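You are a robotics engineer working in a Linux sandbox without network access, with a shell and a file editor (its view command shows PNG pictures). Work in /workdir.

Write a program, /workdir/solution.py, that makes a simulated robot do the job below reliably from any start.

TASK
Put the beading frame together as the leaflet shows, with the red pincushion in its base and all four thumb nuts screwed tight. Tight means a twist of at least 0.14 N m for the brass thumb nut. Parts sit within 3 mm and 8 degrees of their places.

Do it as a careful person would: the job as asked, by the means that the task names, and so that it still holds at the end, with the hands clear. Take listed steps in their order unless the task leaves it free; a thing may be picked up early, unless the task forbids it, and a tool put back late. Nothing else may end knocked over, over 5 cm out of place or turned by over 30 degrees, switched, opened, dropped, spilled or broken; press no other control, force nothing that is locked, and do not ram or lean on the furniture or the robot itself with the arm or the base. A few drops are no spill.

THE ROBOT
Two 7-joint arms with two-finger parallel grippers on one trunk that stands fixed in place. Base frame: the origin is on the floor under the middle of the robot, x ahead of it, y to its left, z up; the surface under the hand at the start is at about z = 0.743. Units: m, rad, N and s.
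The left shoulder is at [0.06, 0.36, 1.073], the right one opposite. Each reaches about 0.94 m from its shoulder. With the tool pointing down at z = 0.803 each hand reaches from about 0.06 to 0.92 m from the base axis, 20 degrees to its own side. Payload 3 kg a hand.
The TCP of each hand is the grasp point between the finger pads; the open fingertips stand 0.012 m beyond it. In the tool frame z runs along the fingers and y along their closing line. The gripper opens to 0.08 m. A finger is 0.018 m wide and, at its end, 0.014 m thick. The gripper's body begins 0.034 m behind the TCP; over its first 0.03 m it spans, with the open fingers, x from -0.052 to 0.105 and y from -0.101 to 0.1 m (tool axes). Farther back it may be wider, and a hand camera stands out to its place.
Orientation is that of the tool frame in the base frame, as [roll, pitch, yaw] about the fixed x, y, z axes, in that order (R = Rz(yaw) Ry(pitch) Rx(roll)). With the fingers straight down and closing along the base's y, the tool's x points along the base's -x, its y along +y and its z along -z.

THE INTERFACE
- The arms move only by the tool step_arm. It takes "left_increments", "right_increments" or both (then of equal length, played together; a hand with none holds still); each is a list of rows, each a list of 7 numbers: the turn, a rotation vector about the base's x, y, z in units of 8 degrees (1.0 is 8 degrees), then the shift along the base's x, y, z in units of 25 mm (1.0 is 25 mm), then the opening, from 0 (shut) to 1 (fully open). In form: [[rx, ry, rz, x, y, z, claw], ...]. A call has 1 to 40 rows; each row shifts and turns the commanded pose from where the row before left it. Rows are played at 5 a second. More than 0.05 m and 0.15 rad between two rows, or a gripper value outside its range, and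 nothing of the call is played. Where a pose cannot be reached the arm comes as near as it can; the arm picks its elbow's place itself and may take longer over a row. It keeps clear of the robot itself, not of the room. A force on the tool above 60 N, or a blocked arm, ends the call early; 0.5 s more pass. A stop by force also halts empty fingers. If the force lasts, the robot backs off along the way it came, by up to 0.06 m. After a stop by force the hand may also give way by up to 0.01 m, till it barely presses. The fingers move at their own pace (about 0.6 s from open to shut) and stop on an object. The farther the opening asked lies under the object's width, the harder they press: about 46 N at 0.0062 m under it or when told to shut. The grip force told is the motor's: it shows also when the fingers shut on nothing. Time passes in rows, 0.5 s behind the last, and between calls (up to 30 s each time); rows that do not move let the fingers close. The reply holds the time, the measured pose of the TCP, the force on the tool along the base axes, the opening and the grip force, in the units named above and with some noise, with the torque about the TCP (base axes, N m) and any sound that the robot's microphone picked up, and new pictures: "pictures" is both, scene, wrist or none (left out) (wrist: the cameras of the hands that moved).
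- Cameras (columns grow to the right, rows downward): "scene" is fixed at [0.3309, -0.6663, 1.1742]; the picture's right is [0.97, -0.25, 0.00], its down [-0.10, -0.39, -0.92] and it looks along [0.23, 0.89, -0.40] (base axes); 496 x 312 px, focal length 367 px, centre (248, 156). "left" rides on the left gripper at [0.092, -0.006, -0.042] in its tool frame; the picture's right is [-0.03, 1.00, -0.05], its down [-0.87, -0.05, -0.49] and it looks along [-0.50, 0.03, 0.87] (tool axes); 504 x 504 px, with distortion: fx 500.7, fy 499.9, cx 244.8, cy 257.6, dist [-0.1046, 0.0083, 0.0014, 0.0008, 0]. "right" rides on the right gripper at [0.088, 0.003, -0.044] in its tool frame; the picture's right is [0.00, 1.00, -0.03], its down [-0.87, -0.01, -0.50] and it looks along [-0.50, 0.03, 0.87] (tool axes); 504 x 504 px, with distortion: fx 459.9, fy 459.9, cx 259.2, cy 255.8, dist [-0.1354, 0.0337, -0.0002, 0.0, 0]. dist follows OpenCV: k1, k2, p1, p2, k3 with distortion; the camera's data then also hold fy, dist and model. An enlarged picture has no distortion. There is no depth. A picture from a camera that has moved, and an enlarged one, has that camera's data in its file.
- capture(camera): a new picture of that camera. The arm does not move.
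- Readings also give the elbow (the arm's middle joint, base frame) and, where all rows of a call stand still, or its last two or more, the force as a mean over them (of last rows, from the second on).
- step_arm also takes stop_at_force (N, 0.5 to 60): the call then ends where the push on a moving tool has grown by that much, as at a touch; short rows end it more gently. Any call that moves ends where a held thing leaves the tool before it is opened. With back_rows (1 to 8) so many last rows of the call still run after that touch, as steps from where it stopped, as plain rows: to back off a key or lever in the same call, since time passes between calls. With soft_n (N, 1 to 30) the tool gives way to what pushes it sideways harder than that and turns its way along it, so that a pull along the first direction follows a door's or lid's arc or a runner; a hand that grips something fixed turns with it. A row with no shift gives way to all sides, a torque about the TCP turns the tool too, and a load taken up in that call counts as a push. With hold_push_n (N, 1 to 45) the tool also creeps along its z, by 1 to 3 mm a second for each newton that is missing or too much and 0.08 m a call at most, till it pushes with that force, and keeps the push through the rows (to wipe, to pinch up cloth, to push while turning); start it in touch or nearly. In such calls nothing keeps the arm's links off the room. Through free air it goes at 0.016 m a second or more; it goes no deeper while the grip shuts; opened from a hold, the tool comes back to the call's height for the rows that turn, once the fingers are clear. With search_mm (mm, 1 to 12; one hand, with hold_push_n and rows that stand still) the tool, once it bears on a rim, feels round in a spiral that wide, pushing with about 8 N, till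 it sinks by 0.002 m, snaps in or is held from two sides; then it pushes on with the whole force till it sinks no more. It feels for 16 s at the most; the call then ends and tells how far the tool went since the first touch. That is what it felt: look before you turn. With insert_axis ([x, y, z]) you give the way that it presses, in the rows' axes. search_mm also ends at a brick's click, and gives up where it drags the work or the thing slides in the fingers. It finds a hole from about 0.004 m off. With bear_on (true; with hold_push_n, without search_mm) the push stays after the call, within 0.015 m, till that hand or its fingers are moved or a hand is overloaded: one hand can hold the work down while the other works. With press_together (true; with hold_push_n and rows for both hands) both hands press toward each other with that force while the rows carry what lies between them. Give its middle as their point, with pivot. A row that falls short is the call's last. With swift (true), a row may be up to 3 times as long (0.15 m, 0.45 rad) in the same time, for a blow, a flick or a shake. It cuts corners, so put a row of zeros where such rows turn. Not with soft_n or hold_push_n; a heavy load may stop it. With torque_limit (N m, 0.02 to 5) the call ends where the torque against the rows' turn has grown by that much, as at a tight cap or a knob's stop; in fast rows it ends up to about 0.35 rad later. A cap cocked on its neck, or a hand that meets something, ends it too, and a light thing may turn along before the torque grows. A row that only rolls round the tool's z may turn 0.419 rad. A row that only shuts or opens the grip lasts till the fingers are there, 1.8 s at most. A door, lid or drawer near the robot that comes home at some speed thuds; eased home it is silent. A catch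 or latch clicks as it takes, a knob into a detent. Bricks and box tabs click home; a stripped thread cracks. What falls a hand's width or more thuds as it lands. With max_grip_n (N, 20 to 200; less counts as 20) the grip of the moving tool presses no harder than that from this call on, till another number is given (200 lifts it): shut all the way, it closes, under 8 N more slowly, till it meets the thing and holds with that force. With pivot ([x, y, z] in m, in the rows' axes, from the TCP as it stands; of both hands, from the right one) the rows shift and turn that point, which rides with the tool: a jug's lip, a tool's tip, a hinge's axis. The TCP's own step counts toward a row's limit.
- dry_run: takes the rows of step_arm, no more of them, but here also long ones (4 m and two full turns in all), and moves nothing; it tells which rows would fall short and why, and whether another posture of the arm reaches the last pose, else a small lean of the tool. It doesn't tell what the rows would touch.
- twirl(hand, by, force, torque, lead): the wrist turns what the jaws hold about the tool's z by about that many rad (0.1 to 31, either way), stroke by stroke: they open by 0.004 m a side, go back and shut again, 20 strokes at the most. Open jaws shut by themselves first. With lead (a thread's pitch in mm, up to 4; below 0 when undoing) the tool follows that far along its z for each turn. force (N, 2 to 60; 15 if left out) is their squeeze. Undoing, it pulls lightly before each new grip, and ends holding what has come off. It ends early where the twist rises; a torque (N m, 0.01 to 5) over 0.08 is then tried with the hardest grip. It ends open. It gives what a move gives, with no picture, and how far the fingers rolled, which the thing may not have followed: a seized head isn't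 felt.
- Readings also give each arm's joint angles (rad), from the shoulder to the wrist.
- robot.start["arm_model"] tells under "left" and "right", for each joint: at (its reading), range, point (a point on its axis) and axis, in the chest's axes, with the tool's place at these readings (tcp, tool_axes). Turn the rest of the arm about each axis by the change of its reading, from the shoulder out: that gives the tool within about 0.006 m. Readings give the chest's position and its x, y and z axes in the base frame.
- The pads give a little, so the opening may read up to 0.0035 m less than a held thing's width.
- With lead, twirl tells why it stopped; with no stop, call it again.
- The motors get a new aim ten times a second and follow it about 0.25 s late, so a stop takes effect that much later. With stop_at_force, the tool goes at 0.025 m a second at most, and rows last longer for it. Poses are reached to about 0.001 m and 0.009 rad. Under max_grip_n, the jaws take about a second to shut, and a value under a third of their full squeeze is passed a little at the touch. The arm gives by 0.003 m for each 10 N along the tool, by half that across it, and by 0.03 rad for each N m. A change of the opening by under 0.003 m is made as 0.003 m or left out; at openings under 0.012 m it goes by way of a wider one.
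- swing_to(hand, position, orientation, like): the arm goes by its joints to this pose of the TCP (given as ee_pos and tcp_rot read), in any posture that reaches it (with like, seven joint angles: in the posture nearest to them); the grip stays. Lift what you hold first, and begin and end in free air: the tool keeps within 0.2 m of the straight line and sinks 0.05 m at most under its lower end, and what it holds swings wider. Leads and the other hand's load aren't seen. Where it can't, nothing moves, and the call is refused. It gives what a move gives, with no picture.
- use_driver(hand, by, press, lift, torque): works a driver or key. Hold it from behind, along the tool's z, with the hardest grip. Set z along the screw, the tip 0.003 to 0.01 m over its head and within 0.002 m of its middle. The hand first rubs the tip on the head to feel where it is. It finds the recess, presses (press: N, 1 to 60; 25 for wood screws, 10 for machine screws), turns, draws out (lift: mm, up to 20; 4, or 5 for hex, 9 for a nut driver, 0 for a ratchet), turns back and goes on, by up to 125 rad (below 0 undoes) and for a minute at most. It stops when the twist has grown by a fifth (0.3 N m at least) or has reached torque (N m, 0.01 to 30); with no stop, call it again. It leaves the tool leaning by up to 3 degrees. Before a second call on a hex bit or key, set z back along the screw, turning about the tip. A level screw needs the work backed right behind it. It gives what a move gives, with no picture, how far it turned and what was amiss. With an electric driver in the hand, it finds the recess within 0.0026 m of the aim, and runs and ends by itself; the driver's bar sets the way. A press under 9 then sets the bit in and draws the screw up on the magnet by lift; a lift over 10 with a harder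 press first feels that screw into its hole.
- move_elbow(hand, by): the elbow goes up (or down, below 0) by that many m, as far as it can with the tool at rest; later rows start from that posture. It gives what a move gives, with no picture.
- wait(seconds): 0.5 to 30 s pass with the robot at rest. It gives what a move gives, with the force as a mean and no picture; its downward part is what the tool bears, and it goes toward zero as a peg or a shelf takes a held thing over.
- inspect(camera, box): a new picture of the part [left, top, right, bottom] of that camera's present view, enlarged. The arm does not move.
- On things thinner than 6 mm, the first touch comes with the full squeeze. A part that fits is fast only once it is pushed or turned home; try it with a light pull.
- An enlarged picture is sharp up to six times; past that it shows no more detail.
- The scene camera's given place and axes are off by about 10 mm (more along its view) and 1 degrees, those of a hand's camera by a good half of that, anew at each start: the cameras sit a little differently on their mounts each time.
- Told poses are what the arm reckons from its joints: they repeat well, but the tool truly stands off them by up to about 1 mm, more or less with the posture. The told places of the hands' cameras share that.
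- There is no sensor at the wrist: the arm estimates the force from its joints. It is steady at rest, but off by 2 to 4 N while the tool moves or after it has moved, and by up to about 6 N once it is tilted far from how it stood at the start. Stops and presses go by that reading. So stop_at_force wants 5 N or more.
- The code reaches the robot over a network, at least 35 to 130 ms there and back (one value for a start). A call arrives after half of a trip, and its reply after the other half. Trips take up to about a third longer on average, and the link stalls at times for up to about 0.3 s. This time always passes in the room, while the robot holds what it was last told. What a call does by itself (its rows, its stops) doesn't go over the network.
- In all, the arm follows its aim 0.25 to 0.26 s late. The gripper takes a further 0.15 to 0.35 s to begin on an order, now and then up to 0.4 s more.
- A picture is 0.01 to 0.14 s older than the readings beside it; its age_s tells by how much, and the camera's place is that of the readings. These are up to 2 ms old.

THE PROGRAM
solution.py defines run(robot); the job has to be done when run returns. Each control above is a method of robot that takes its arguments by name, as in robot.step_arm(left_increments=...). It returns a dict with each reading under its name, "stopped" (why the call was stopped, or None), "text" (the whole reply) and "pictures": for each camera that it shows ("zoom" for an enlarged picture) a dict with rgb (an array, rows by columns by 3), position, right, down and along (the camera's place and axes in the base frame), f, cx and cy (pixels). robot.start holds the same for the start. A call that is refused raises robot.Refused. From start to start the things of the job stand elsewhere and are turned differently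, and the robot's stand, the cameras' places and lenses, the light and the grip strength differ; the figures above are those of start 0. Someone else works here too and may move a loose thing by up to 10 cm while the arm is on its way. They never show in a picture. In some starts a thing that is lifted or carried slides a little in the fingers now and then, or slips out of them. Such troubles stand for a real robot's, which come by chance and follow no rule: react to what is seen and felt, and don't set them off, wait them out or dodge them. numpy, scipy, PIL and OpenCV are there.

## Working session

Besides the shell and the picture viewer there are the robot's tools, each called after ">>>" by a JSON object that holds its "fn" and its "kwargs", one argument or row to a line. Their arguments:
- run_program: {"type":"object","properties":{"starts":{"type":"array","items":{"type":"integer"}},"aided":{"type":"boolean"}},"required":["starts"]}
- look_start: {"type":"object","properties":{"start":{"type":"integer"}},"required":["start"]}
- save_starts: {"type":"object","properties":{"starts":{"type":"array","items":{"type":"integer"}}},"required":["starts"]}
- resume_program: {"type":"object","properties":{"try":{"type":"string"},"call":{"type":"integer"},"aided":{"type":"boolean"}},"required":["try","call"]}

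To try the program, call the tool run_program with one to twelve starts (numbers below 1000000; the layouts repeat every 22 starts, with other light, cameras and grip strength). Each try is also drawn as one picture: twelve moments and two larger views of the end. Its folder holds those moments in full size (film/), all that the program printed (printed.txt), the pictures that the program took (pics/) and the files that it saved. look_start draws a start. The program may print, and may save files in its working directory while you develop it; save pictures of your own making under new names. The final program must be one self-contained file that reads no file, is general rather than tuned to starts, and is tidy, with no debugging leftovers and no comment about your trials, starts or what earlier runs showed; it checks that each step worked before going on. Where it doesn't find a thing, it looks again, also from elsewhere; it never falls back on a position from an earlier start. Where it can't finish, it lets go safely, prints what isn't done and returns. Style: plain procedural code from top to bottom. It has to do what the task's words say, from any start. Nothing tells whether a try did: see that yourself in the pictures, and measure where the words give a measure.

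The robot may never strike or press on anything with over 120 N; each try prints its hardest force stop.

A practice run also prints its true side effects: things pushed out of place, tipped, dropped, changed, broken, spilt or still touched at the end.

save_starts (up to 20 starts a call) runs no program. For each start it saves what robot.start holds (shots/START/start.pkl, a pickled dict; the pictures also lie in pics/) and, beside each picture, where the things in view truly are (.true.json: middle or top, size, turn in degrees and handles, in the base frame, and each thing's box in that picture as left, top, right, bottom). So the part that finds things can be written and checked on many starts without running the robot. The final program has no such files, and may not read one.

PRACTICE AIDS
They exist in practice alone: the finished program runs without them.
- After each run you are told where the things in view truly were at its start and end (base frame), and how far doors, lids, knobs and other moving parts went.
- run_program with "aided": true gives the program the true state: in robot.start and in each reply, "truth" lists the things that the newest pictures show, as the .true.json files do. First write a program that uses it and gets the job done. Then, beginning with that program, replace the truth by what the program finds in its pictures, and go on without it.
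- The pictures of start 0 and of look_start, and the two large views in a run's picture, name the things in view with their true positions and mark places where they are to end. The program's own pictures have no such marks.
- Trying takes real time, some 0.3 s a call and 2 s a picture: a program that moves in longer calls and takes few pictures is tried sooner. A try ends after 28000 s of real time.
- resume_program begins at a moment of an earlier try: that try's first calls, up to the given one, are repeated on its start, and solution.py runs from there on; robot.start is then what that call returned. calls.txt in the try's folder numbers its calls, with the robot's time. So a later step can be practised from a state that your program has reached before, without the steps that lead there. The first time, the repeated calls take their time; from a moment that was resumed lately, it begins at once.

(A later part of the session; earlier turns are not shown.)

```bash
cd /workdir && cat src/30_cam.py src/40_fit.py src/50_relief.py
```

```text
# ---------------------------------------------------------------- cameras

def told_frame(picture):
    left, _, right = np.linalg.svd(np.array([picture["right"], picture["down"], picture["along"]]).T)
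    return pose(picture["position"], left @ right)


def camera_in_tool(job, hand):
    told = np.mean(job["told_mounts"][hand], axis=0)
    left, _, right = np.linalg.svd(rot_of(told))
    return pose(place_of(told), left @ right) @ job["mount_error"][hand]


def raw_pixels(job, hand, tool, points):
    """Where the points lie in the hand camera's whole picture at that tool pose."""
    lens = job["lens"][hand]
    local = apply(inverse(tool @ camera_in_tool(job, hand)), points)
    flat = local[..., :2] / np.maximum(local[..., 2:], 0.01)
    radius = np.minimum(dot(flat, flat), 1.0)[..., None]
    k1, k2 = lens.get("dist", (0, 0))[:2]
    return flat * (1 + k1 * radius + k2 * radius ** 2) * lens["f"] + [lens["cx"], lens["cy"]]


def open_pixels(job, hand, view, tool, with_load=True):
    """1 for the pixels that neither the fingers nor their load cover, else 0."""
    box = grid(*[(-1, 1)] * 3)
    aside = job["now"][hand + "_grip_width"] / 2
    blocks = [grid((-0.011, 0.011), side * np.array([aside, aside + 0.022]), (-0.034, 0.014)) for side in (-1, 1)]
    if with_load and (held := holding(job, hand)):
        blocks += [apply(held["frame"], middle + box * (half + 0.002)) for _, middle, half in job["shapes"][held["kind"]]["solids"]]
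    mask = np.ones(view["rgb"].shape[:2], np.float32)
    for block in blocks:
        cv2.fillConvexPoly(mask, cv2.convexHull(np.int32(np.clip(project(view, apply(tool, block)), -3e4, 3e4))), 0)
    return mask


def picture(job, hand, points=None, of_load=False):
    """An undistorted picture from the hand's camera, enlarged to the points if there are any."""
    if not job["at_rest"]:
        call(job, "wait", seconds=0.8)
    size = np.array(job["lens"][hand]["rgb"].shape[1::-1])
    low, side = np.zeros(2), size.min()
    if points is not None:
        pixels = np.clip(raw_pixels(job, hand, tool_pose(job, hand), points), 0, size)
        side = np.clip(np.ptp(pixels, axis=0).max(), side / 5, side)
        low = np.clip((pixels.min(0) + pixels.max(0) - side) / 2, 0, size - side)
    shot = call(job, "inspect", camera=hand, box=[int(v) for v in (*low, *(low + side))])["pictures"]["zoom"]
    told = told_frame(shot)
    job["told_mounts"][hand].append(inverse(tool_pose(job, hand)) @ told)
    view = {"rgb": np.asarray(shot["rgb"]), "hand": hand, "told": told, "frame": told @ job["mount_error"][hand],
            "f": shot["f"], "centre": np.array([shot["cx"], shot["cy"]]) - 0.5, "joints": joint_axes(job, hand)}
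    return {**view, "open": open_pixels(job, hand, view, tool_pose(job, hand), not of_load)}


def project(view, points):
    local = (points - place_of(view["frame"])) @ rot_of(view["frame"])
    return local[..., :2] / np.maximum(local[..., 2:], 1e-3) * view["f"] + view["centre"]


def on_level(view, pixels, z):
    """Where the rays through the pixels meet the height z."""
    flat = (np.asarray(pixels, float) - view["centre"]) / view["f"]
    rays = rotate(view["frame"], np.concatenate([flat, np.ones_like(flat[..., :1])], -1))
    eye = place_of(view["frame"])
    return eye + rays * (z - eye[2]) / np.minimum(rays[..., 2:], -0.05)


def in_picture(view, pixels, margin=2):
    return np.all((pixels > margin) & (pixels < np.array(view["rgb"].shape[1::-1]) - 1 - margin), axis=-1)


def shows(view, points, margin=4):
    pixels = project(view, points)
    return in_picture(view, pixels, margin) & (sample(view["open"], pixels) > 0.5)


def looking(job, hand, eye, target, roll=0.0):
    """The tool pose that puts the camera at eye, looking at the target."""
    along = unit(np.asarray(target, float) - eye)
    level = np.stack([np.cos(roll), np.sin(roll), np.zeros_like(roll)], -1)
    right = unit(np.cross(level, along))
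    frame = pose(eye, np.stack(np.broadcast_arrays(right, np.cross(along, right), along), -1))
    return frame @ inverse(camera_in_tool(job, hand))


def parked(job, hand):
    return job["aim"][hand][2, 3] > 1.45


def park(job, hand):
    """Takes the hand high up before its shoulder, out of the other arm's way."""
    if not parked(job, hand):
        (travel if "maps" in job else move)(job, hand, pose([0.40, 0.36 * SIDE[hand], 1.2], DOWN))
        move(job, hand, pose([0.31, 0.38 * SIDE[hand], 1.5], DOWN), exact=False)


def survey(job):
    """Overlapping pictures from high above, as far to each side of the base as the kit may lie."""
    views, best = [], (job["base"], None, 9.0) if "base" in job else (pose([0.68, 0, 0]), None, 0.0)
    for hand, extent in (("left", 0.33), ("right", 0.42)):
        park(job, OTHER[hand])
        park(job, hand)
        for index in range(8 if hand == "left" else 6):
            aside, farther = 0.10 + 0.07 * index, 0.6 * np.clip(best[0][0, 3] - 0.66, 0, 0.15)
            if index > 3 and (best[2] < 0.1 or aside > SIDE[hand] * best[0][1, 3] + extent):
                break
            eye_x, eye_z, target_x = (0.42, 1.30, 0.55) if index % 2 else (0.56, 1.26, 0.74)
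            eye = np.array([eye_x + farther, SIDE[hand] * aside, eye_z])
            target = [target_x + farther, SIDE[hand] * (0.03 + 0.09 * index), NOMINAL_TABLE]
            move(job, hand, within_reach(hand, looking(job, hand, eye, target)), exact=False)
            views.append(picture(job, hand))
            best = max(best, spot_base(views[-1]), key=lambda found: found[2])
    return views, best[0] if best[2] > 0.1 else None


def views_round_base(job, hand, base):
    """Pictures of the base from several sides, with the hand pointing at it and rolling about its own axis."""
    target, side, views = place_of(base), SIDE[hand], []
    corners = apply(base, grid([-0.125, 0.125], [-0.095, 0.095], [0]))
    leans = grid(np.linspace(-0.8, 0.8, 17), np.linspace(-0.8, 0.8, 17), [0])
    leans = leans[length(leans) <= 0.81]
    for distance, lean, rolls in ((0.31, (0, 0), (1.4, 0, -1.5, -3)), (0.33, (0.5, -0.3), (-2.2,)),
                                  (0.42, (0.4, 0.5), (-2.8, -0.8, 1.2)), (0.33, (-0.3, 0.5), (0,))):
        options = []
        for extra in (0, 0.04, 0.08, 0.12, 0.16):
            along = unit(leans - Z)
            tips = target - (distance + extra) * along
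            tools = np.array([rolled(hand, tips, along, roll) for roll in rolls])
            lowest = tips[:, 2] - 0.1 * length(along[:, :2]) + 0.03
            misfit = length(leans[:, :2] - np.multiply(lean, [1, -side])) + 3 * extra
            misfit += 10 * np.maximum(strain(hand, tools).max(0) - 0.8, 0) + 100 * np.maximum(1.05 - np.minimum(lowest, tips[:, 2] - 0.012), 0)
            options.append((misfit.min(), tools[:, misfit.argmin()]))
        for tool in min(options, key=lambda option: option[0])[1]:
            move(job, hand, tool, exact=False)
            views.append(picture(job, hand, corners))
    return views


def new_job(robot):
    job = {"robot": robot, "now": dict(robot.start), "lens": dict(robot.start["pictures"]), "at_rest": True, "held": None,
           "mount_error": {hand: np.eye(4) for hand in HANDS}, "opening": {hand: FULL_OPENING for hand in HANDS}}
    job["aim"] = {hand: tool_pose(job, hand) for hand in HANDS}
    job["told_mounts"] = {hand: [inverse(job["aim"][hand]) @ told_frame(job["lens"][hand])] for hand in HANDS}
    return job


# ---------------------------------------------------------------- fitting shapes to the edges in pictures

MIX = np.float32([[1 / 3, 1 / 3, 1 / 3], [1.3, -1.3, 0], [0.5, 0.5, -1]])


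def shades(view, blur):
    """Brightness and two colour differences, blurred by about that many pixels."""
    level = int(np.clip(np.round(2 * np.log2(max(blur, 0.1) / 0.7)), 0, 7))
    cache = view.setdefault("shades", {})
    if level not in cache:
        cache[level] = cv2.GaussianBlur(cv2.transform(np.float32(view["rgb"]), MIX), (0, 0), 0.7 * 2 ** (level / 2))
    return cache[level]


def sample(image, pixels):
    flat = pixels.reshape(-1, 2).astype(np.float32)
    rows = np.resize(flat, (len(flat) // 1024 + 1, 1024, 2))
    values = cv2.remap(image, rows, None, cv2.INTER_LINEAR, borderMode=cv2.BORDER_REPLICATE)
    return values.reshape((-1,) + image.shape[2:])[:len(flat)].reshape(pixels.shape[:-1] + image.shape[2:])


def hidden(points, eye, solids):
    """Whether the solids block the way from the points to the eye."""
    ways = np.multiply.outer(np.geomspace(1.2 * MM, 0.12, 26), unit(eye - points))
    return (distance_to(solids, points + ways) < -0.2 * MM).any(0)


def visible_edges(shape, frame, eye):
    """Edge samples that face the eye: their places, their sideways directions as seen from there, their kinds."""
    eye = apply(inverse(frame), eye)
    sight = unit(eye - shape["points"])
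    first, second = (dot(normal, sight) for normal in shape["normals"])
    keep = np.flatnonzero(np.where(shape["kinds"] == OUTLINE, first * second < 0, np.maximum(first, second) > 0.1))
    keep = keep[~hidden(shape["points"][keep], eye, shape["solids"])]
    across = np.where((shape["kinds"] == OUTLINE)[:, None], sum(shape["normals"]), np.cross(shape["directions"], sight))
    across = unit(across - dot(across, sight)[:, None] * sight)
    corner = sum(shape["normals"])
    out = np.where((first * second < 0)[:, None], across * np.sign(dot(across, corner))[:, None], unit(corner))
    points = shape["points"] + (shape["kinds"] == ROUNDED)[:, None] * ROUNDING * (out - corner)
    return apply(frame, points[keep]), rotate(frame, across[keep]), shape["kinds"][keep]


def measure_edges(view, points, across, kinds, reach):
    """How far sideways of each sample the picture shows an edge, and how plainly (0 to 1)."""
    pixel = np.median(length(points - place_of(view["frame"]))) / view["f"]
    reach = max(reach, 1.5 * pixel)
    blur = max(0.7 * pixel, reach / 7)
    offsets = np.linspace(-1.2, 1.2, 25) * reach
    along = unit(np.cross(across, points - place_of(view["frame"])))[:, None] * blur
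    line = points[:, None] + across[:, None] * offsets[:, None]
    image = shades(view, blur / pixel)
    step = across[:, None] * blur
    a, b, c, d = (sample(image, project(view, line + i * step + j * along)) for i in (-1, 1) for j in (-1, 1))
    change, drift = (c + d - a - b) / 2, (b + d - a - c) / 2
    strength = np.where((kinds == RIM)[:, None], change[..., 0], length(change)) - 0.7 * length(drift)
    before, middle, after = strength[:, :-2], strength[:, 1:-1], strength[:, 2:]
    plain = np.where((middle >= before) & (middle > after), np.maximum(middle, 0), 0)
    plain = plain ** 2 / (plain ** 2 + 7.0 ** 2)
    best = np.arange(len(points)), (plain * np.maximum(middle, 0) ** 0.25 * np.exp(-(offsets[1:-1] / reach) ** 2)).argmax(1)
    fine = (after[best] - before[best]) / np.maximum(2 * (2 * middle[best] - before[best] - after[best]), 1e-6)
    return offsets[1:-1][best[1]] + np.clip(fine, -0.5, 0.5) * 0.1 * reach, plain[best], pixel


def collect_edges(views, shape, frame, reach, covers=()):
    """Per view: (view, places, sideways directions, offsets, plainness, pixel size) of the shape's edges."""
    found = []
    for view in views:
        eye = place_of(view["frame"])
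        points, across, kinds = visible_edges(shape, frame, eye)
        keep = shows(view, points)
        for solids, where in covers:
            keep[keep] = ~hidden(apply(inverse(where), points[keep]), apply(inverse(where), eye), solids)
        if keep.sum() > 5:
            found.append((view, points[keep], across[keep], *measure_edges(view, points[keep], across[keep], kinds[keep], reach)))
    return found


def robust_step(rows, offsets, weights, noise, slack, drift):
    """Least squares that discounts outliers and keeps drift + step within about slack."""
    step = np.zeros(rows.shape[1])
    for widen in (3, 2, 1, 1):
        trust = weights / noise ** 2 / (1 + ((offsets - rows @ step) / (widen * noise)) ** 2) ** 2 / 6
        step = np.linalg.solve(rows.T @ (rows * trust[:, None]) + np.diag(slack ** -2.0),
                               rows.T @ (trust * offsets) - drift / slack ** 2)
    return step


def motion_rows(points, across, frame):
    """How a turn and shift of the frame, in its own axes, moves each point sideways."""
    return np.c_[np.cross(points - place_of(frame), across) @ rot_of(frame), across @ rot_of(frame)]


def fit(views, shape, guess, reaches, slack, covers=(), pivot=np.eye(4)):
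    """Refines a pose, by about slack in the pivot's axes. Gives it and the share of edges that the pictures confirm."""
    frame, drift = guess, np.zeros(6)
    for reach in reaches:
        found = collect_edges(views, shape, frame, reach * MM, covers)
        if not found:
            return guess, 0.0
        points, across, offsets, plain = (np.concatenate([edges[k] for edges in found]) for k in (1, 2, 3, 4))
        noise = np.concatenate([np.full(len(edges[1]), max(0.3 * reach * MM, 0.5 * edges[5])) for edges in found])
        rows = motion_rows(points, across, frame @ pivot)
        step = robust_step(rows, offsets, plain, noise, np.asarray(slack), drift)
        frame, drift = nudged(frame @ pivot, step) @ inverse(pivot), drift + step
    return frame, float(np.mean(plain * np.exp(-0.5 * ((offsets - rows @ step) / (1.3 * noise)) ** 2)))


def peaks(image, spacing, count):
    rows, columns = np.nonzero(image == ndimage.maximum_filter(image, spacing))
    order = np.argsort(-image[rows, columns])[:count]
    return rows[order], columns[order]


def dark_spots(view, width, z, count=40):
    """Places of the small dark spots in a picture, taken to lie at height z, and their contrast."""
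    blur = 0.3 * width * view["f"] * -view["frame"][2, 2] / (view["frame"][2, 3] - z)
    light = cv2.GaussianBlur(np.log(view["rgb"].astype(np.float32).mean(-1) + 12), (0, 0), 0.6 * blur)
    size = 2 * int(2.8 * blur + 1) + 1
    depth = cv2.morphologyEx(light, cv2.MORPH_BLACKHAT, np.ones((size, size), np.uint8))
    for line in (np.ones((1, size)), np.ones((size, 1)), np.eye(size), np.eye(size)[::-1]):
        depth = np.minimum(depth, cv2.morphologyEx(light, cv2.MORPH_BLACKHAT, line.astype(np.uint8)))
    depth = cv2.GaussianBlur(depth, (0, 0), blur)
    rows, columns = peaks(depth, size, count)
    return on_level(view, np.c_[columns, rows], z), depth[rows, columns]


def spot_base(view):
    """A rough pose of the base from the pattern of its five sockets in one picture, and how plain that is."""
    spots, contrast = dark_spots(view, 12.5 * MM, NOMINAL_TABLE + 25 * MM)
    half_angle = np.arctan2(65, 95)
    best = None, None, 0.0
    for (middle, centre), (_, corner) in itertools.permutations(enumerate(spots), 2):
        arm = corner - centre
        if 0.092 < length(arm) < 0.135:
            other = turn(-2 * half_angle * Z) @ arm
            gaps = length(spots - (centre + np.array([arm, -arm, other, -other]))[:, None])
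            members = [middle, *gaps.argmin(1)]
            score = np.sort(contrast[members])[:3].mean() * np.exp(-(gaps.min(1).max() / 0.006) ** 2)
            if score > best[2]:
                best = pose(centre, turn((np.arctan2(arm[1], arm[0]) - half_angle) * Z)), length(arm) / 0.1151, score
    return best


def sight_sockets(view, base, scale):
    """Which of the base's sockets a picture shows, and where they are in the camera's frame."""
    sockets = np.array([hole[1] for hole in DRAWINGS["base"]["holes"]]) * MM * scale
    spots, contrast = dark_spots(view, 12.5 * MM, base[2, 3])
    misses = spots - apply(base, sockets)[:, None]
    merit = contrast * np.exp(-(length(misses) / 0.025) ** 2)
    seen = (merit.max(1) > 0.05) & in_picture(view, project(view, spots[merit.argmax(1)]), 15)
    if seen.sum() < 3:
        return None
    pixels = project(view, spots[merit.argmax(1)][seen])
    change = least_squares(lambda c: np.r_[(project(view, apply(nudged(base, c), sockets[seen])) - pixels).ravel(), 30 * c],
                           np.zeros(6)).x
    frame, score = fit([dict(view)], rims_only(make_shape(DRAWINGS["base"], scale)), nudged(base, change), (3, 2, 1, 1), [0.05] * 6)
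    return (seen, apply(inverse(view["frame"]) @ frame, sockets[seen])) if score > 0.55 else None


def calibrate(job, views, base):
    """Finds how both hand cameras truly sit, the base's pose and the kit's scale from pictures of the base."""
    sockets, scale = np.array([hole[1] for hole in DRAWINGS["base"]["holes"]]) * MM, 0.965
    sightings = [(view, *found) for view in views if (found := sight_sockets(view, base, scale))]
    if any(sum(view["hand"] == hand for view, *_ in sightings) < 5 for hand in HANDS):
        return False
    errors = {hand: np.eye(4) for hand in HANDS}
    # Unknowns: the base and its scale, each hand's camera mount and joint offsets, and a little jitter per picture.
    slack = np.r_[1e-6, 1e-6, [0.05] * 5, np.tile([0.02] * 6 + [0.0015] * 6, 2),
                  np.tile([0.0002] * 3 + [0.0001] * 3, len(sightings))]
    for noise in (20, 5, 3, 2, 2):
        rows, offsets = [], []
        for index, (view, seen, local) in enumerate(sightings):
            camera, first = view["told"] @ errors[view["hand"]], 7 + 12 * HANDS.index(view["hand"])
            points = apply(base, sockets[seen] * scale)
            for axis in rot_of(camera).T[:2]:
                across = unit(np.cross(rotate(camera, local), axis))
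                block = np.zeros((len(points), len(slack)))
                block[:, :7] = np.c_[motion_rows(points, across, base), dot(points - place_of(base), across)]
                for column in (first, 31 + 6 * index):
                    block[:, column:column + 6] = -motion_rows(points, across, camera)
                for joint, (direction, pivot) in enumerate(view["joints"][:6]):
                    block[:, first + 6 + joint] = -dot(np.cross(direction, points - pivot), across)
                rows.append(block)
                offsets.append(dot(apply(camera, local) - points, across))
        step = robust_step(np.vstack(rows), np.concatenate(offsets), 5000.0, noise * MM, slack, 0)
        errors = {hand: nudged(errors[hand], step[7 + 12 * k:13 + 12 * k]) for k, hand in enumerate(HANDS)}
        base, scale = nudged(base, step[:6]), scale * (1 + step[6])
    for view in views:
        view["frame"] = view["told"] @ errors[view["hand"]]
    job.update(mount_error=errors, base=base, scale=scale, table=base[2, 3] - 26 * MM * scale,
               shapes={kind: make_shape(drawing, scale, skin=True) for kind, drawing in DRAWINGS.items()})
    return True


def only(shape, keep):
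    """The shape with some of its edge samples."""
    return {**shape, **{key: shape[key][keep] for key in ("points", "directions", "kinds")},
            "normals": tuple(normal[keep] for normal in shape["normals"])}


def rims_only(shape):
    return only(shape, shape["kinds"] == RIM)




# ---------------------------------------------------------------- the heights of everything on the table

def new_area(corner, size, cell):
    """A grid of cells on the table, with the homography from (column, row) to (x, y)."""
    return {"corner": np.asarray(corner), "cell": cell, "counts": tuple(int(round(side / cell)) for side in size),
            "mapping": np.array([[0, cell, corner[0]], [cell, 0, corner[1]], [0, 0, 1]])}


def cell_places(area):
    return np.moveaxis(np.indices(area["counts"]), 0, -1) * area["cell"] + area["corner"]


def warped(image, mapping, counts, how=cv2.INTER_LINEAR):
    return cv2.warpPerspective(image, mapping, counts[1::-1], flags=how | cv2.WARP_INVERSE_MAP)


def at_height(places, z):
    return np.concatenate([places[..., :2], np.broadcast_to(np.asarray(z)[..., None], places.shape[:-1] + (1,))], -1)


def level_mapping(view, z, shrink=1):
    """The homography from (x, y) at height z to the pixels of the shrunk picture."""
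    centre = (view["centre"] + 0.5) / shrink - 0.5
    lens = np.array([[view["f"] / shrink, 0, centre[0]], [0, view["f"] / shrink, centre[1]], [0, 0, 1]])
    return lens @ rot_of(view["frame"]).T @ np.c_[X, Y, z * Z - place_of(view["frame"])]


def surface_heights(view, others, table, top):
    """Per pixel of the shrunk picture: the height at which the other pictures match it best, and whether they do."""
    above = view["frame"][2, 3] - table
    nearness = np.r_[np.arange(0.36, 0.9, 0.03), np.arange(1, 1 / max(1 - top / above, 0.3), 8 / view["f"])]
    levels, costs = table + above - above / nearness, []
    for z in levels:
        back, misfits = inverse(level_mapping(view, z, 3)), []
        for other in others:
            seen = warped(other["small"], level_mapping(other, z, 3) @ back, view["small"].shape)
            change = seen - view["small"]
            broad = cv2.blur(change, (9, 9))
            misfit = abs(change - broad) + 0.5 * np.maximum(abs(broad) - np.float32([0.12, 0.06, 0.08, 0]), 0)
            misfit = np.minimum(cv2.transform(misfit, np.float32([[1, 1, 1, 0]])), 0.25)
            misfits.append(np.where(seen[..., 3] > 0.99, cv2.blur(misfit, (5, 5)), np.float32(0.09)))
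        cost = np.sort(misfits, axis=0)[:3].mean(0)
        costs.append(0.6 * cost + 0.4 * cv2.blur(cost, (13, 13)) + 0.004 * (abs(z - table) > 1e-4))
    return np.float32(np.dstack([levels[np.argmin(costs, axis=0)], (np.min(costs, axis=0) < 0.085) * view["small"][..., 3]]))


def measure_relief(views, area, table, top):
    """The area with the heights of what stands on it. What no picture shows to be free counts as taken."""
    for view in views:
        shrunk = cv2.resize(np.float32(view["rgb"]), None, fx=1 / 3, fy=1 / 3, interpolation=cv2.INTER_AREA)
        view["small"] = np.dstack([cv2.GaussianBlur(np.log(shrunk + 20) @ MIX.T, (0, 0), 0.7), cv2.erode(cv2.resize(view["open"], shrunk.shape[1::-1]), np.ones((9, 9)))])
    even_out(views, at_height(cell_places(area)[::3, ::3], table))
    levels, step = np.linspace(top / 30, top, 30, retstep=True)
    free, taken = np.zeros((2, len(levels), *area["counts"]), np.float32)
    for view in views:
        others = sorted(views, key=lambda other: length(place_of(other["frame"]) - place_of(view["frame"])))[1:8]
        surface = surface_heights(view, others, table, top)
        for index, level in enumerate(levels):
            mapping = level_mapping(view, table + level, 3) @ area["mapping"]
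            height, sure = cv2.split(warped(surface, mapping, area["counts"], cv2.INTER_NEAREST))
            over = (table + level - height) / step
            free[index] += sure * (over > 0.5)
            taken[index] += sure * (over <= 0.5) * np.where(over > -3, 1, 0.15)
    solid = (taken > free) & (taken >= 2)
    unseen = np.cumprod(free <= taken, axis=0) > 0
    heights = ndimage.median_filter(((solid | unseen) * levels[:, None, None]).max(0), 3)
    return {**area, "heights": table + heights}


def even_out(views, places):
    """Takes the differences of exposure and colour cast out of the shrunk pictures."""
    pixels = [project(view, places) for view in views]
    shades_seen = [sample(view["small"], (where + 0.5) / 3 - 0.5)[..., :3] for view, where in zip(views, pixels)]
    inside = [in_picture(view, where) for view, where in zip(views, pixels)]
    rows, gaps = [np.ones(len(views))], [np.zeros(3)]
    for a, b in itertools.combinations(range(len(views)), 2):
        if (both := inside[a] & inside[b]).sum() > 200:
            rows.append(np.eye(len(views))[a] - np.eye(len(views))[b])
            gaps.append(np.median((shades_seen[a] - shades_seen[b])[both], axis=0))
    for view, cast in zip(views, np.linalg.lstsq(np.array(rows), np.array(gaps), rcond=None)[0]):
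        view["small"][..., :3] -= cast
```

```bash
cd /workdir && cat src/55_find.py src/60_room.py
```

```text
# ---------------------------------------------------------------- finding the parts

# The ways a part can rest: its turn from upright in degrees, and the number of headings worth trying.
RESTS = {"cushion": [(0, 1), (67, 16), (180, 1)], "leg": [(0, 24), (90, 60)], "slat": [(0, 120), (90, 120)],
         "roller": [(0, 180), (90, 180)], "base": [(0, 240)],
         "nut": [(0, 1), (180, 1), (90, 16), (40, 12), (140, 12)]}
# How far a fit may turn (rad) and shift (m) a part from its guess, in the part's own axes.
SLACK = {kind: (*turns, 0.005, 0.005, 0.005) for kind, turns in (
    ("cushion", (0.04, 0.12, 0.01)), ("leg", (0.05, 0.05, 0.3)), ("slat", (0.05, 0.1, 0.1)),
    ("roller", (0.3, 0.1, 0.1)), ("nut", (0.1, 0.1, 0.01)), ("base", (1e-6, 1e-6, 0.05)))}
COUNTS = {"cushion": 1, "leg": 4, "slat": 2, "roller": 2, "nut": 4}
# How many turns about its own z leave a part looking the same; round parts are given 24.
FOLDS = {"cushion": 24, "leg": 4, "slat": 2, "roller": 2, "nut": 24, "base": 2}


def resting(shape, rot, place):
    """The pose in which the shape, so turned, stands on the place with its main body over it."""
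    lowest = (shape["points"] @ rot[2]).min()
    return pose(place - (rot @ shape["solids"][0][1]) * [1, 1, 0] - lowest * Z, rot)


def middle_of(job, part):
    return apply(part["frame"], job["shapes"][part["kind"]]["solids"][0][1])


def edge_spectra(views, area, table, levels):
    """Per level, the Fourier transform of the edges that the pictures share there, as doubled angles."""
    total = [np.zeros((*area["counts"], 3), np.float32) for _ in levels]
    for view in views:
        to_picture = level_mapping(view, table, 1) @ area["mapping"]
        blur = 0.6 * area["cell"] * view["f"] / (view["frame"][2, 3] - table)
        flat = warped(shades(dict(view), blur), to_picture, area["counts"])
        valid = cv2.erode(warped(view["open"], to_picture, area["counts"]), np.ones((5, 5)))
        slope = cv2.Sobel(flat, -1, 0, 1) / 4 + 1j * cv2.Sobel(flat, -1, 1, 0) / 4
        edge = (slope ** 2).sum(-1) / ((abs(slope) ** 2).sum(-1) + 14.0 ** 2) * valid
        field = np.float32(np.dstack([edge.real, edge.imag, valid]))
        for layer, z in zip(total, levels):
            layer += warped(field, inverse(to_picture) @ level_mapping(view, z, 1) @ area["mapping"], area["counts"])
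    for index, layer in enumerate(total):
        total[index] = fft2((layer[..., 0] + 1j * layer[..., 1]) / (layer[..., 2] + np.float32(0.5)))
    return total


def match_outline(shape, rots, spectra, area, table, levels):
    """Poses in which the outline of the shape, as seen from above, best matches the shared edges."""
    best, source = np.zeros(area["counts"], np.float32), np.zeros(area["counts"], int)
    frames = []
    for rot in rots:
        frame = resting(shape, rot, table * Z)
        points, across, _ = visible_edges(shape, frame, np.array([0.01, 0.02, 50]))
        level = abs(points[:, 2] - np.quantile(points[:, 2], 0.3)) < 0.009
        points, across = points[level], across[level]
        stencil, cells = np.zeros(area["counts"], np.complex64), points[:, :2] / area["cell"]
        for corner in grid([0, 1], [0, 1]):
            near = np.floor(cells).astype(int) + corner
            np.add.at(stencil, tuple((near % area["counts"]).T),
                      np.prod(1 - abs(cells - near), axis=1) * (across[:, 0] + 1j * across[:, 1]) ** 2 / len(points))
        stencil = np.conj(fft2(stencil))
        for spectrum, rise in zip(spectra, levels - np.median(points[:, 2])):
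            if -0.003 < rise < 0.032:
                score = ifft2(spectrum * stencil).real
                source[score > best] = len(frames)
                best = np.maximum(best, score)
                frames.append(shifted(frame, rise * Z))
    return [(best[cell], shifted(frames[source[cell]], at_height(area["corner"] + np.multiply(cell, area["cell"]), 0)))
            for cell in zip(*peaks(best, 9, 150))]


def match_studs(job, views, area):
    """Poses of legs that would stand under the thin upright steel things in the pictures."""
    total, count = np.zeros((2, *area["counts"]), np.float32)
    for view in views:
        size = 2 * int(0.007 * view["f"] / (view["frame"][2, 3] - job["table"] - 0.1)) + 1
        yellow = cv2.GaussianBlur(np.log(np.float32(view["rgb"]) + 20) @ MIX[2], (0, 0), size / 12)
        steel = np.minimum(cv2.morphologyEx(yellow, cv2.MORPH_BLACKHAT, np.ones((size, size))), 0.25)
        for rise in (0.084, 0.09, 0.096, 0.102):
            mapping = level_mapping(view, job["table"] + rise * job["scale"]) @ area["mapping"]
            total += warped(steel * view["open"], mapping, area["counts"])
            count += warped(view["open"], mapping, area["counts"])
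    places = cell_places(area)[peaks(total / (count + 3), 11, 12)]
    return [pose(at_height(place, job["table"] + 0.02 * job["scale"]), turn(heading * DEG * Z)) for place in places for heading in (0, 30, 60)]


def redness(view):
    if "redness" not in view:
        red, green, blue = cv2.split(np.log(np.float32(view["rgb"]) + 10))
        view["redness"] = np.clip((red - green - 0.5 * abs(green - blue) - 0.35) / 0.3, 0, 1) * view["open"]
    return view["redness"]


def match_red(job, views, area):
    """The middles of the round red things that the pictures share."""
    rises, scores = np.array([0.015, 0.025, 0.035, 0.047]), []
    for rise in rises:
        total = sum(warped(np.dstack([redness(view), view["open"]]), level_mapping(view, job["table"] + rise) @ area["mapping"], area["counts"])
                    for view in views)
        share = total[..., 0] / (total[..., 1] + 0.5)
        scores.append(cv2.GaussianBlur(share, (0, 0), 6) - 1.3 * cv2.GaussianBlur(share, (0, 0), 15))
    best, level = np.max(scores, axis=0), np.argmax(scores, axis=0)
    return [at_height(cell_places(area)[cell], job["table"] + rises[level[cell]]) for cell in zip(*peaks(best, 21, 12)) if best[cell] > 0.06]


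def red_middle(views, place):
    """Where the lines of sight to the middles of the red patches round the place meet."""
    for _ in range(3):
        sums, pull = 0.02 * np.eye(3), 0.02 * place
        for view in views:
            eye, red = place_of(view["frame"]), redness(view)
            pixels = np.argwhere(red > 0.5)[:, ::-1]
            pixels = pixels[length(pixels - project(view, place)) < 0.03 * view["f"] / length(place - eye)]
            if len(pixels) > 20:
                sight = unit(on_level(view, (pixels.min(0) + pixels.max(0) + 2 * pixels.mean(0)) / 4, place[2]) - eye)
                sums, pull = sums + np.eye(3) - np.outer(sight, sight), pull + eye - dot(eye, sight) * sight
        place = np.linalg.solve(sums, pull)
    return place


def red_match(views, shape, frame):
    """From 0 to 1: how well the red in the pictures covers the pincushion's ball and nothing else round it."""
    both, either = 0.0, 1.0
    for view in views:
        eye, middle = apply(inverse(frame), place_of(view["frame"])), shape["solids"][0][1]
        rays = unit(middle + rotate(inverse(frame) @ view["frame"], grid(*[np.linspace(-0.033, 0.033, 20)] * 2, [0])) - eye)
        points = eye + rays * (length(middle - eye) + np.linspace(-0.04, 0.015, 23))[:, None, None]
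        ball, wood = (distance_to(solids, points) < 0 for solids in (shape["solids"][:1], shape["solids"][1:]))
        ends = apply(frame, points[-1])
        expected, seen = (ball > np.cumsum(wood, axis=0)).any(0), sample(redness(view), project(view, ends)) > 0.5
        covered = 0.35 * (ball.any(0) & ~expected & ~seen)
        both += ((expected & seen) + covered)[shows(view, ends)].sum()
        either += ((expected | seen) + covered)[shows(view, ends)].sum()
    return float(np.clip((both / either - 0.35) / 0.35, 0, 1))


def colour_match(views, kind, shape, frame):
    """From 0 to 1: how well the pictures show the colour of that kind of part at the pose."""
    if kind == "cushion":
        return red_match(views, shape, frame)
    _, middle, half = shape["solids"][0]
    points = apply(frame, middle + grid(*[(-0.6, 0.6)] * 3) * half)
    seen = [sample(view["rgb"], pixels)[in_picture(view, pixels)] for view in views for pixels in [project(view, points)]]
    red, green, blue = np.vstack(seen + [np.zeros((1, 3))]).T + 5.0
    if kind == "nut":
        fits = (green > 1.7 * blue) & (red > 0.95 * green) & (red < 2.3 * green) | (np.minimum(red, green) > 215)
    elif kind == "roller":
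        fits = (red < 1.35 * green) & (green < 1.25 * red) & (green < 1.8 * blue) & (blue < 1.25 * green) & (green > 45)
    elif kind == "base":
        fits = red > 0.9 * green
    else:
        fits = (red > green) & (green > 1.08 * blue) & (red < 2.2 * green) & (red > 45)
    return min(1.0, 1.8 * fits.mean())


def views_of(views, place, count=5):
    """The pictures that show the place from nearest."""
    showing = [view for view in views if shows(view, place, 12)]
    return sorted(showing, key=lambda view: length(place_of(view["frame"]) - place))[:count]


def search(job, views, kinds, corner, size):
    """Sightings of parts of those kinds in that region of the table, the most convincing first."""
    area, table = new_area(corner, size, 2 * MM), job["table"]
    levels = table + np.arange(0.008, 0.09, 0.005)
    spectra, sightings = edge_spectra(views, area, table, levels), []
    for place in match_red(job, views, area) if "cushion" in kinds else ():
        if near := views_of(views, place, 4):
            sightings.append(dict(zip(("frame", "score"), examine(job, near, "cushion", pose(place - 0.019 * Z))), kind="cushion"))
    for kind in [kind for kind in kinds if kind != "cushion"]:
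        shape = job["shapes"][kind]
        guesses = match_studs(job, views, area) if kind == "leg" else []
        for tilt, headings in RESTS[kind]:
            same = FOLDS[kind] if tilt == 0 or kind in ("slat", "roller") else 1
            rots = turn(np.arange(0, 1 / same, 1 / headings)[:, None] * 2 * np.pi * Z) @ turn(tilt * DEG * X)
            matches = [(score * colour_match(views_of(views, place_of(frame)), kind, shape, frame), frame)
                       for score, frame in match_outline(shape, rots, spectra, area, table, levels)]
            guesses += [frame for _, frame in sorted(matches, key=lambda match: -match[0])[:COUNTS.get(kind, 0) + 6]]
        for guess in guesses:
            near = views_of(views, place_of(guess))
            frame, score = fit(near, shape, guess, (6, 5, 4, 3, 2, 2), SLACK[kind])
            sightings.append({"kind": kind, "frame": frame, "score": score * colour_match(near, kind, shape, frame)})
    return sorted(sightings, key=lambda sighting: -sighting["score"])


def overlaps(job, part, other):
    """Whether two parts would take up the same room."""
    for one, two in ((part, other), (other, part)):
        _, middle, half = job["shapes"][one["kind"]]["solids"][0]
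        core = middle + grid(*(np.linspace(-1, 1, 9) * (size - 0.003) for size in half)) * 0.85
        if (distance_to(job["shapes"][two["kind"]]["solids"], apply(inverse(two["frame"]) @ one["frame"], core)) < 0).any():
            return True
    return False


def distinct(job, sightings, known):
    """The sightings that collide neither with a known part nor with a more convincing sighting."""
    kept = []
    for sighting in sightings:
        if not any(overlaps(job, sighting, other) for other in known + kept):
            kept.append(sighting)
    return kept




def levelled(job, kind, frame):
    """A round part's pose with a level x axis, and exactly upright or upside down where it nearly is."""
    if FOLDS[kind] < 24:
        return frame
    axis, middle = frame[:3, 2], job["shapes"][kind]["solids"][0][1]
    tilt = np.arccos(np.round(axis[2]) if abs(axis[2]) > 0.97 else axis[2])
    rot = turn(np.arctan2(axis[0], -axis[1]) * Z) @ turn(tilt * X)
    return pose(apply(frame, middle) - rot @ middle, rot)


def mark_bonus(job, views, kind, frame):
    """Positive where a nut's hole or the pincushion's green button shows as the pose has it, else negative."""
    shape = job["shapes"][kind]
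    if kind == "nut":
        facing = [view for view in views if dot(unit(place_of(frame) - place_of(view["frame"])), frame[:3, 2]) > 0.3]
        return 0.6 * (fit(facing, rims_only(shape), frame, (1, 0.7), [0.001] * 6)[1] - 0.3) if facing else 0.0
    if kind == "cushion":
        button = apply(frame, shape["solids"][-1][1] + ring(8) * 0.003)
        colours = np.vstack([np.float32(sample(view["rgb"], project(view, button))) for view in views])
        return 0.2 * np.mean(colours[:, 1] > colours[:, 0])
    return 0.0


def examine(job, views, kind, guess):
    """The exact pose of a part in close pictures, and how well they confirm it. Tries the ways it may lie."""
    shape = job["shapes"][kind]
    middle = shape["solids"][0][1]
    guesses = [guess]
    if FOLDS[kind] == 24:
        rots = [turn(heading * Z) @ turn(tilt * DEG * X) for tilt, count in RESTS[kind]
                for heading in np.arange(count) * 2 * np.pi / count]
        place = red_middle(views, apply(guess, middle)) if kind == "cushion" else apply(guess, middle)
        guesses += [resting(shape, rot, at_height(place, max(job["table"], place[2] + ((shape["points"] - middle) @ rot[2]).min()))) for rot in rots]
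    elif kind == "roller":
        guesses += [guess @ pose(rot=turn(roll * DEG * X)) for roll in range(20, 180, 20)]
    rough = sorted((fit(views, shape, frame, (7, 5, 3, 2, 1.5), SLACK[kind]) for frame in guesses), key=lambda found: -found[1])
    guesses = [frame for frame, _ in rough[:5]]
    if kind == "nut":
        guesses += [frame @ pose(middle, turn(np.pi * X)) for frame in guesses]
    fine = [fit(views, shape, frame, (3, 2, 1.5, 1, 0.7, 0.7), SLACK[kind]) for frame in guesses]
    frame, score = max(fine, key=lambda found: found[1] + mark_bonus(job, views, kind, found[0]))
    if FOLDS[kind] == 24:
        frame, score = fit(views, shape, levelled(job, kind, frame), (2, 1.5, 1, 0.7), [1e-6] * 3 + [0.003] * 3)
    return frame, score * colour_match(views, kind, shape, frame)


# ---------------------------------------------------------------- keeping clear of things

MAP = new_area((0.1, -0.85), (1.1, 1.9), 2 * MM)
SIDE_ROOM = 0.58
# Points on the gripper's body, on its camera and on the box opposite, in the tool's frame.
PALM = MM * np.vstack([grid([x], np.linspace(-98, 98, count), [z]) for x, z, count in
                       [(0, -34, 23)] + [(side * x, z, count) for side in (-1, 1) for x, z, count in
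                                         ((7, -34, 23), (14, -34, 23), (21, -41, 23), (27, -52, 15), (32, -70, 11), (32, -95, 9))]]
                      + [grid([x], [-17, -6, 6, 17], [z]) for x, z in ((50, -68), (72, -53), (83, -47), (94, -41), (102, -52), (109, -63))]
                      + [grid([-32, -43, -53], [-15, -5, 5, 15], [-41]), grid([-53], [-15, -5, 5, 15], [-60, -80])])


def finger_points(opening):
    """Points on both fingers, in the tool's frame."""
    outline = [(0, 12, 14)] + [(side * x, z, thickness) for side in (-1, 1)
                               for x, z, thickness in ((5, 11.7, 14), (9, 7.5, 14), (10, -7, 15), (11, -22, 21))]
    return np.vstack([grid([x * MM], side * (opening / 2 + np.linspace(0, thickness * MM, 5)), [z * MM])
                      for x, z, thickness in outline for side in (-1, 1)])


def arm_points(hand, tools):
    """Points along the middle of the wrist and the forearm."""
    along = tools[..., :3, 2]
    elbow, wrist, forearm, outward = arm_shape(hand, place_of(tools), along)
    points = [elbow] + [place_of(tools) - back * along for back in (0.14, 0.18, 0.22, 0.26)]
    for aside, back in itertools.product((-0.06, 0.06), (0, 0.07, 0.14, 0.21, 0.28)):
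        points.append(wrist - back * forearm + aside * (back < 0.2) * np.cross(along, outward))
    return np.stack(points, -2)


def cells_of(area, points):
    cells = np.rint((points[..., :2] - area["corner"]) / area["cell"]).astype(int)
    return tuple(np.moveaxis(np.clip(cells, 0, np.array(area["counts"]) - 1), -1, 0))


def room_under(points, heights, area=MAP):
    return points[..., 2] - heights[cells_of(area, points)]


def grown(heights, by):
    steps = round(by / MAP["cell"])
    squared = cv2.dilate(heights, np.ones((3, 3)), iterations=round(0.41 * steps))
    return cv2.dilate(squared, cv2.getStructuringElement(cv2.MORPH_CROSS, (3, 3)), iterations=steps - round(0.41 * steps))


def skin_of(job, part):
    return apply(part["frame"], job["shapes"][part["kind"]]["skin"])


def heights_of(job, parts):
    heights = np.full(MAP["counts"], job["table"], np.float32)
    for part in parts:
        skin = skin_of(job, part)
        np.maximum.at(heights, cells_of(MAP, skin), np.float32(skin[:, 2]))
    return heights


def seat_frame(job, seat):
    return job["base"] @ seat["local"]


def seated_part(job, seat):
    return {"kind": seat["kind"], "frame": seat_frame(job, seat), "seat": seat}


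def assembled(job):
    """The base and the parts that are in their seats."""
    return [{"kind": "base", "frame": job["base"]}] + [seated_part(job, seat) for seat in job["seats"] if seat["filled"]]


def same_part(one, two):
    return one["kind"] == two["kind"] and length(place_of(one["frame"]) - place_of(two["frame"])) < 0.008


def map_things(job, views):
    """Maps the heights of all things that are not parts of the kit."""
    relief = measure_relief(views, new_area(MAP["corner"], np.multiply(MAP["counts"], MAP["cell"]), 5 * MM), job["table"], 0.3)
    job["things"] = np.float32(relief["heights"][cells_of(relief, cell_places(MAP))])
    job["things"][cell_places(MAP)[..., 1] > job["base"][1, 3] + SIDE_ROOM] = 2.0
    for part in assembled(job):
        unmap(job, part)


def unmap(job, part):
    """Takes a part of the kit out of the map of the other things."""
    things, levels = job["things"], skin_of(job, part)[:, 2]
    halo = grown(heights_of(job, [part]), 0.034 if part["kind"] == "leg" else 0.024) > job["table"] + MM
    if FOLDS[part["kind"]] == 24:
        halo &= cv2.morphologyEx(things, cv2.MORPH_OPEN, np.ones((17, 17))) < levels.max() + 0.06
    things[halo] = np.minimum(things[halo], levels.min() + 0.005)


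def obstacles(job, without=None, parts=None):
    """Height maps, grown by the room that fingers, gripper and arm need."""
    parts = heights_of(job, [part for part in parts or job["loose"] + assembled(job) if not (without and same_part(part, without))])
    both = np.maximum(parts, job["things"])
    return {"parts": parts, "near parts": grown(parts, 0.004), "things": grown(job["things"], 0.008),
            "all": grown(both, 0.01), "wide": np.maximum(grown(parts, 0.02), grown(job["things"], 0.04)),
            "arm": np.max([grown(both, radius) + drop for radius, drop in ((0.066, 0.025), (0.054, 0.045), (0.034, 0.056))], axis=0)}


def moving_points(job, hand):
    """Points on the gripper, the fingers and what they hold, in the tool's frame."""
    points = [PALM[::2], finger_points(job["now"][hand + "_grip_width"])[::2]]
    if held := holding(job, hand):
        points.append(apply(held["frame"], job["shapes"][held["kind"]]["points"][::7]))
    return np.vstack(points)


def headroom(job, hand, tools, layer):
    """The least height of the hand, its load and the arm above the mapped things, per tool pose."""
    return np.minimum(room_under(apply(tools, moving_points(job, hand)), job["maps"][layer]).min(-1),
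                      room_under(arm_points(hand, tools), job["maps"]["arm"]).min(-1))


def within_reach(hand, tools):
    """The tool poses, drawn toward the shoulder or away from it where the arm needs that."""
    for _ in range(4):
        wrist = arm_shape(hand, place_of(tools), tools[..., :3, 2])[1] - shoulder(hand)
        excess = np.maximum(length(wrist) - LONGEST_SPAN, 0) - np.maximum(0.25 - length(wrist[..., :2]), 0)
        tools = shifted(tools, -unit(wrist * [1, 1, 0]) * excess[..., None])
    return tools


def travel(job, hand, goal):
    """Goes up, across and down to the goal, no higher than is needed to clear everything."""
    start = job["aim"][hand]
    routes = []
    for height in np.arange(min(start[2, 3], goal[2, 3], 1.2), 1.22, 0.02):
        ends = within_reach(hand, np.array([shifted(tool, Z * max(height - tool[2, 3], 0)) for tool in (start, goal)]))
        across = within_reach(hand, tool_path(hand, *ends))
        upright = np.concatenate([tool_path(hand, start, ends[0]), tool_path(hand, goal, ends[1])])
        slanted = upright[length(upright[:, None, :2, 3] - [start[:2, 3], goal[:2, 3]]).min(1) > 0.008]
        room = headroom(job, hand, np.concatenate([ends, across]), "wide").min()
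        room = min(room - 0.025, headroom(job, hand, np.concatenate([ends, slanted]), "all").min())
        routes.append((min(room, 0), height, ends[0], across))
        if room > 0:
            break
    *_, top, across = max(routes, key=lambda route: route[:2])
    if length(place_of(top) - place_of(start)) > 2 * MM:
        move(job, hand, top)
    follow(job, hand, across, exact=False)
    lift_elbow(job, hand)
    if apart(job["aim"][hand], across[-1]):
        move(job, hand, across[-1])
    if not np.allclose(job["aim"][hand], goal, atol=1e-4):
        move(job, hand, goal)


def vantage_points(job, hand, points, rot, nearest):
    """Tool poses from which the camera sees the points, with what speaks against each, and its lines of sight."""
    centre, mount = points.mean(0), camera_in_tool(job, hand)
    outward = unit((centre - shoulder(hand)) * [1, 1, 0])
    rots = np.array([rot] + [rot_of(rolled(hand, centre + 0.1 * Z, unit(lean * outward - Z), roll))
                             for lean in (0, 0.5) for roll in (1.2, 0, -1.5, -3)])
    rays = unit(grid(np.linspace(-0.42, 0.42, 7), np.linspace(-0.36, 0.24, 5), [1]))
    spots = apply(mount, np.vstack([rays * nearest * farther for farther in (1, 1.2, 1.45, 1.75, 2.2)]))
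    tools = pose(centre - rotate(pose(rot=rots), spots), rots[:, None]).reshape(-1, 4, 4)
    misfit = np.repeat(np.arange(len(rots)) > 0, len(spots)) * 1.5
    keep = np.flatnonzero((strain(hand, tools) < 0.95) & (tools[:, 2, 3] < 1.3))
    keep = keep[headroom(job, hand, tools[keep], "all") > 0.02]
    tools, eyes = tools[keep], place_of(tools[keep] @ mount)
    camera = {**job["lens"][hand], "frame": mount, "centre": np.array([job["lens"][hand][key] for key in ("cx", "cy")])}
    lost = ~shows({**camera, "open": open_pixels(job, hand, camera, np.eye(4))}, apply(inverse(tools), points))
    sights = unit(eyes - centre)
    blocked = (room_under(centre + sights[:, None] * np.arange(0.07, 0.2, 0.01)[:, None], job["maps"]["all"]) < 0).any(1)
    misfit = misfit[keep] + 4 * lost.mean(1) + blocked + 0.7 * length(eyes - centre) / nearest + 4 * np.maximum(0.75 - sights[:, 2], 0)
    return tools, misfit, sights


def look_at(job, hand, groups, rot, count, nearest=0.16):
    """Pictures of each group of points from some well-separated places, with the tool turned as given if it can be."""
    tools, misfit, sights = vantage_points(job, hand, np.vstack(groups), rot, nearest)
    if not len(tools):
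        raise RuntimeError("there is no place to look from")
    chosen, views = [], []
    for _ in range(count):
        chosen.insert(0, misfit.argmin())
        misfit = misfit + 2.5 * np.exp(-length(sights - sights[chosen[0]]) / 0.3)
    for tool in tools[chosen]:
        travel(job, hand, tool)
        views += [picture(job, hand, group) for group in groups]
    return views
```

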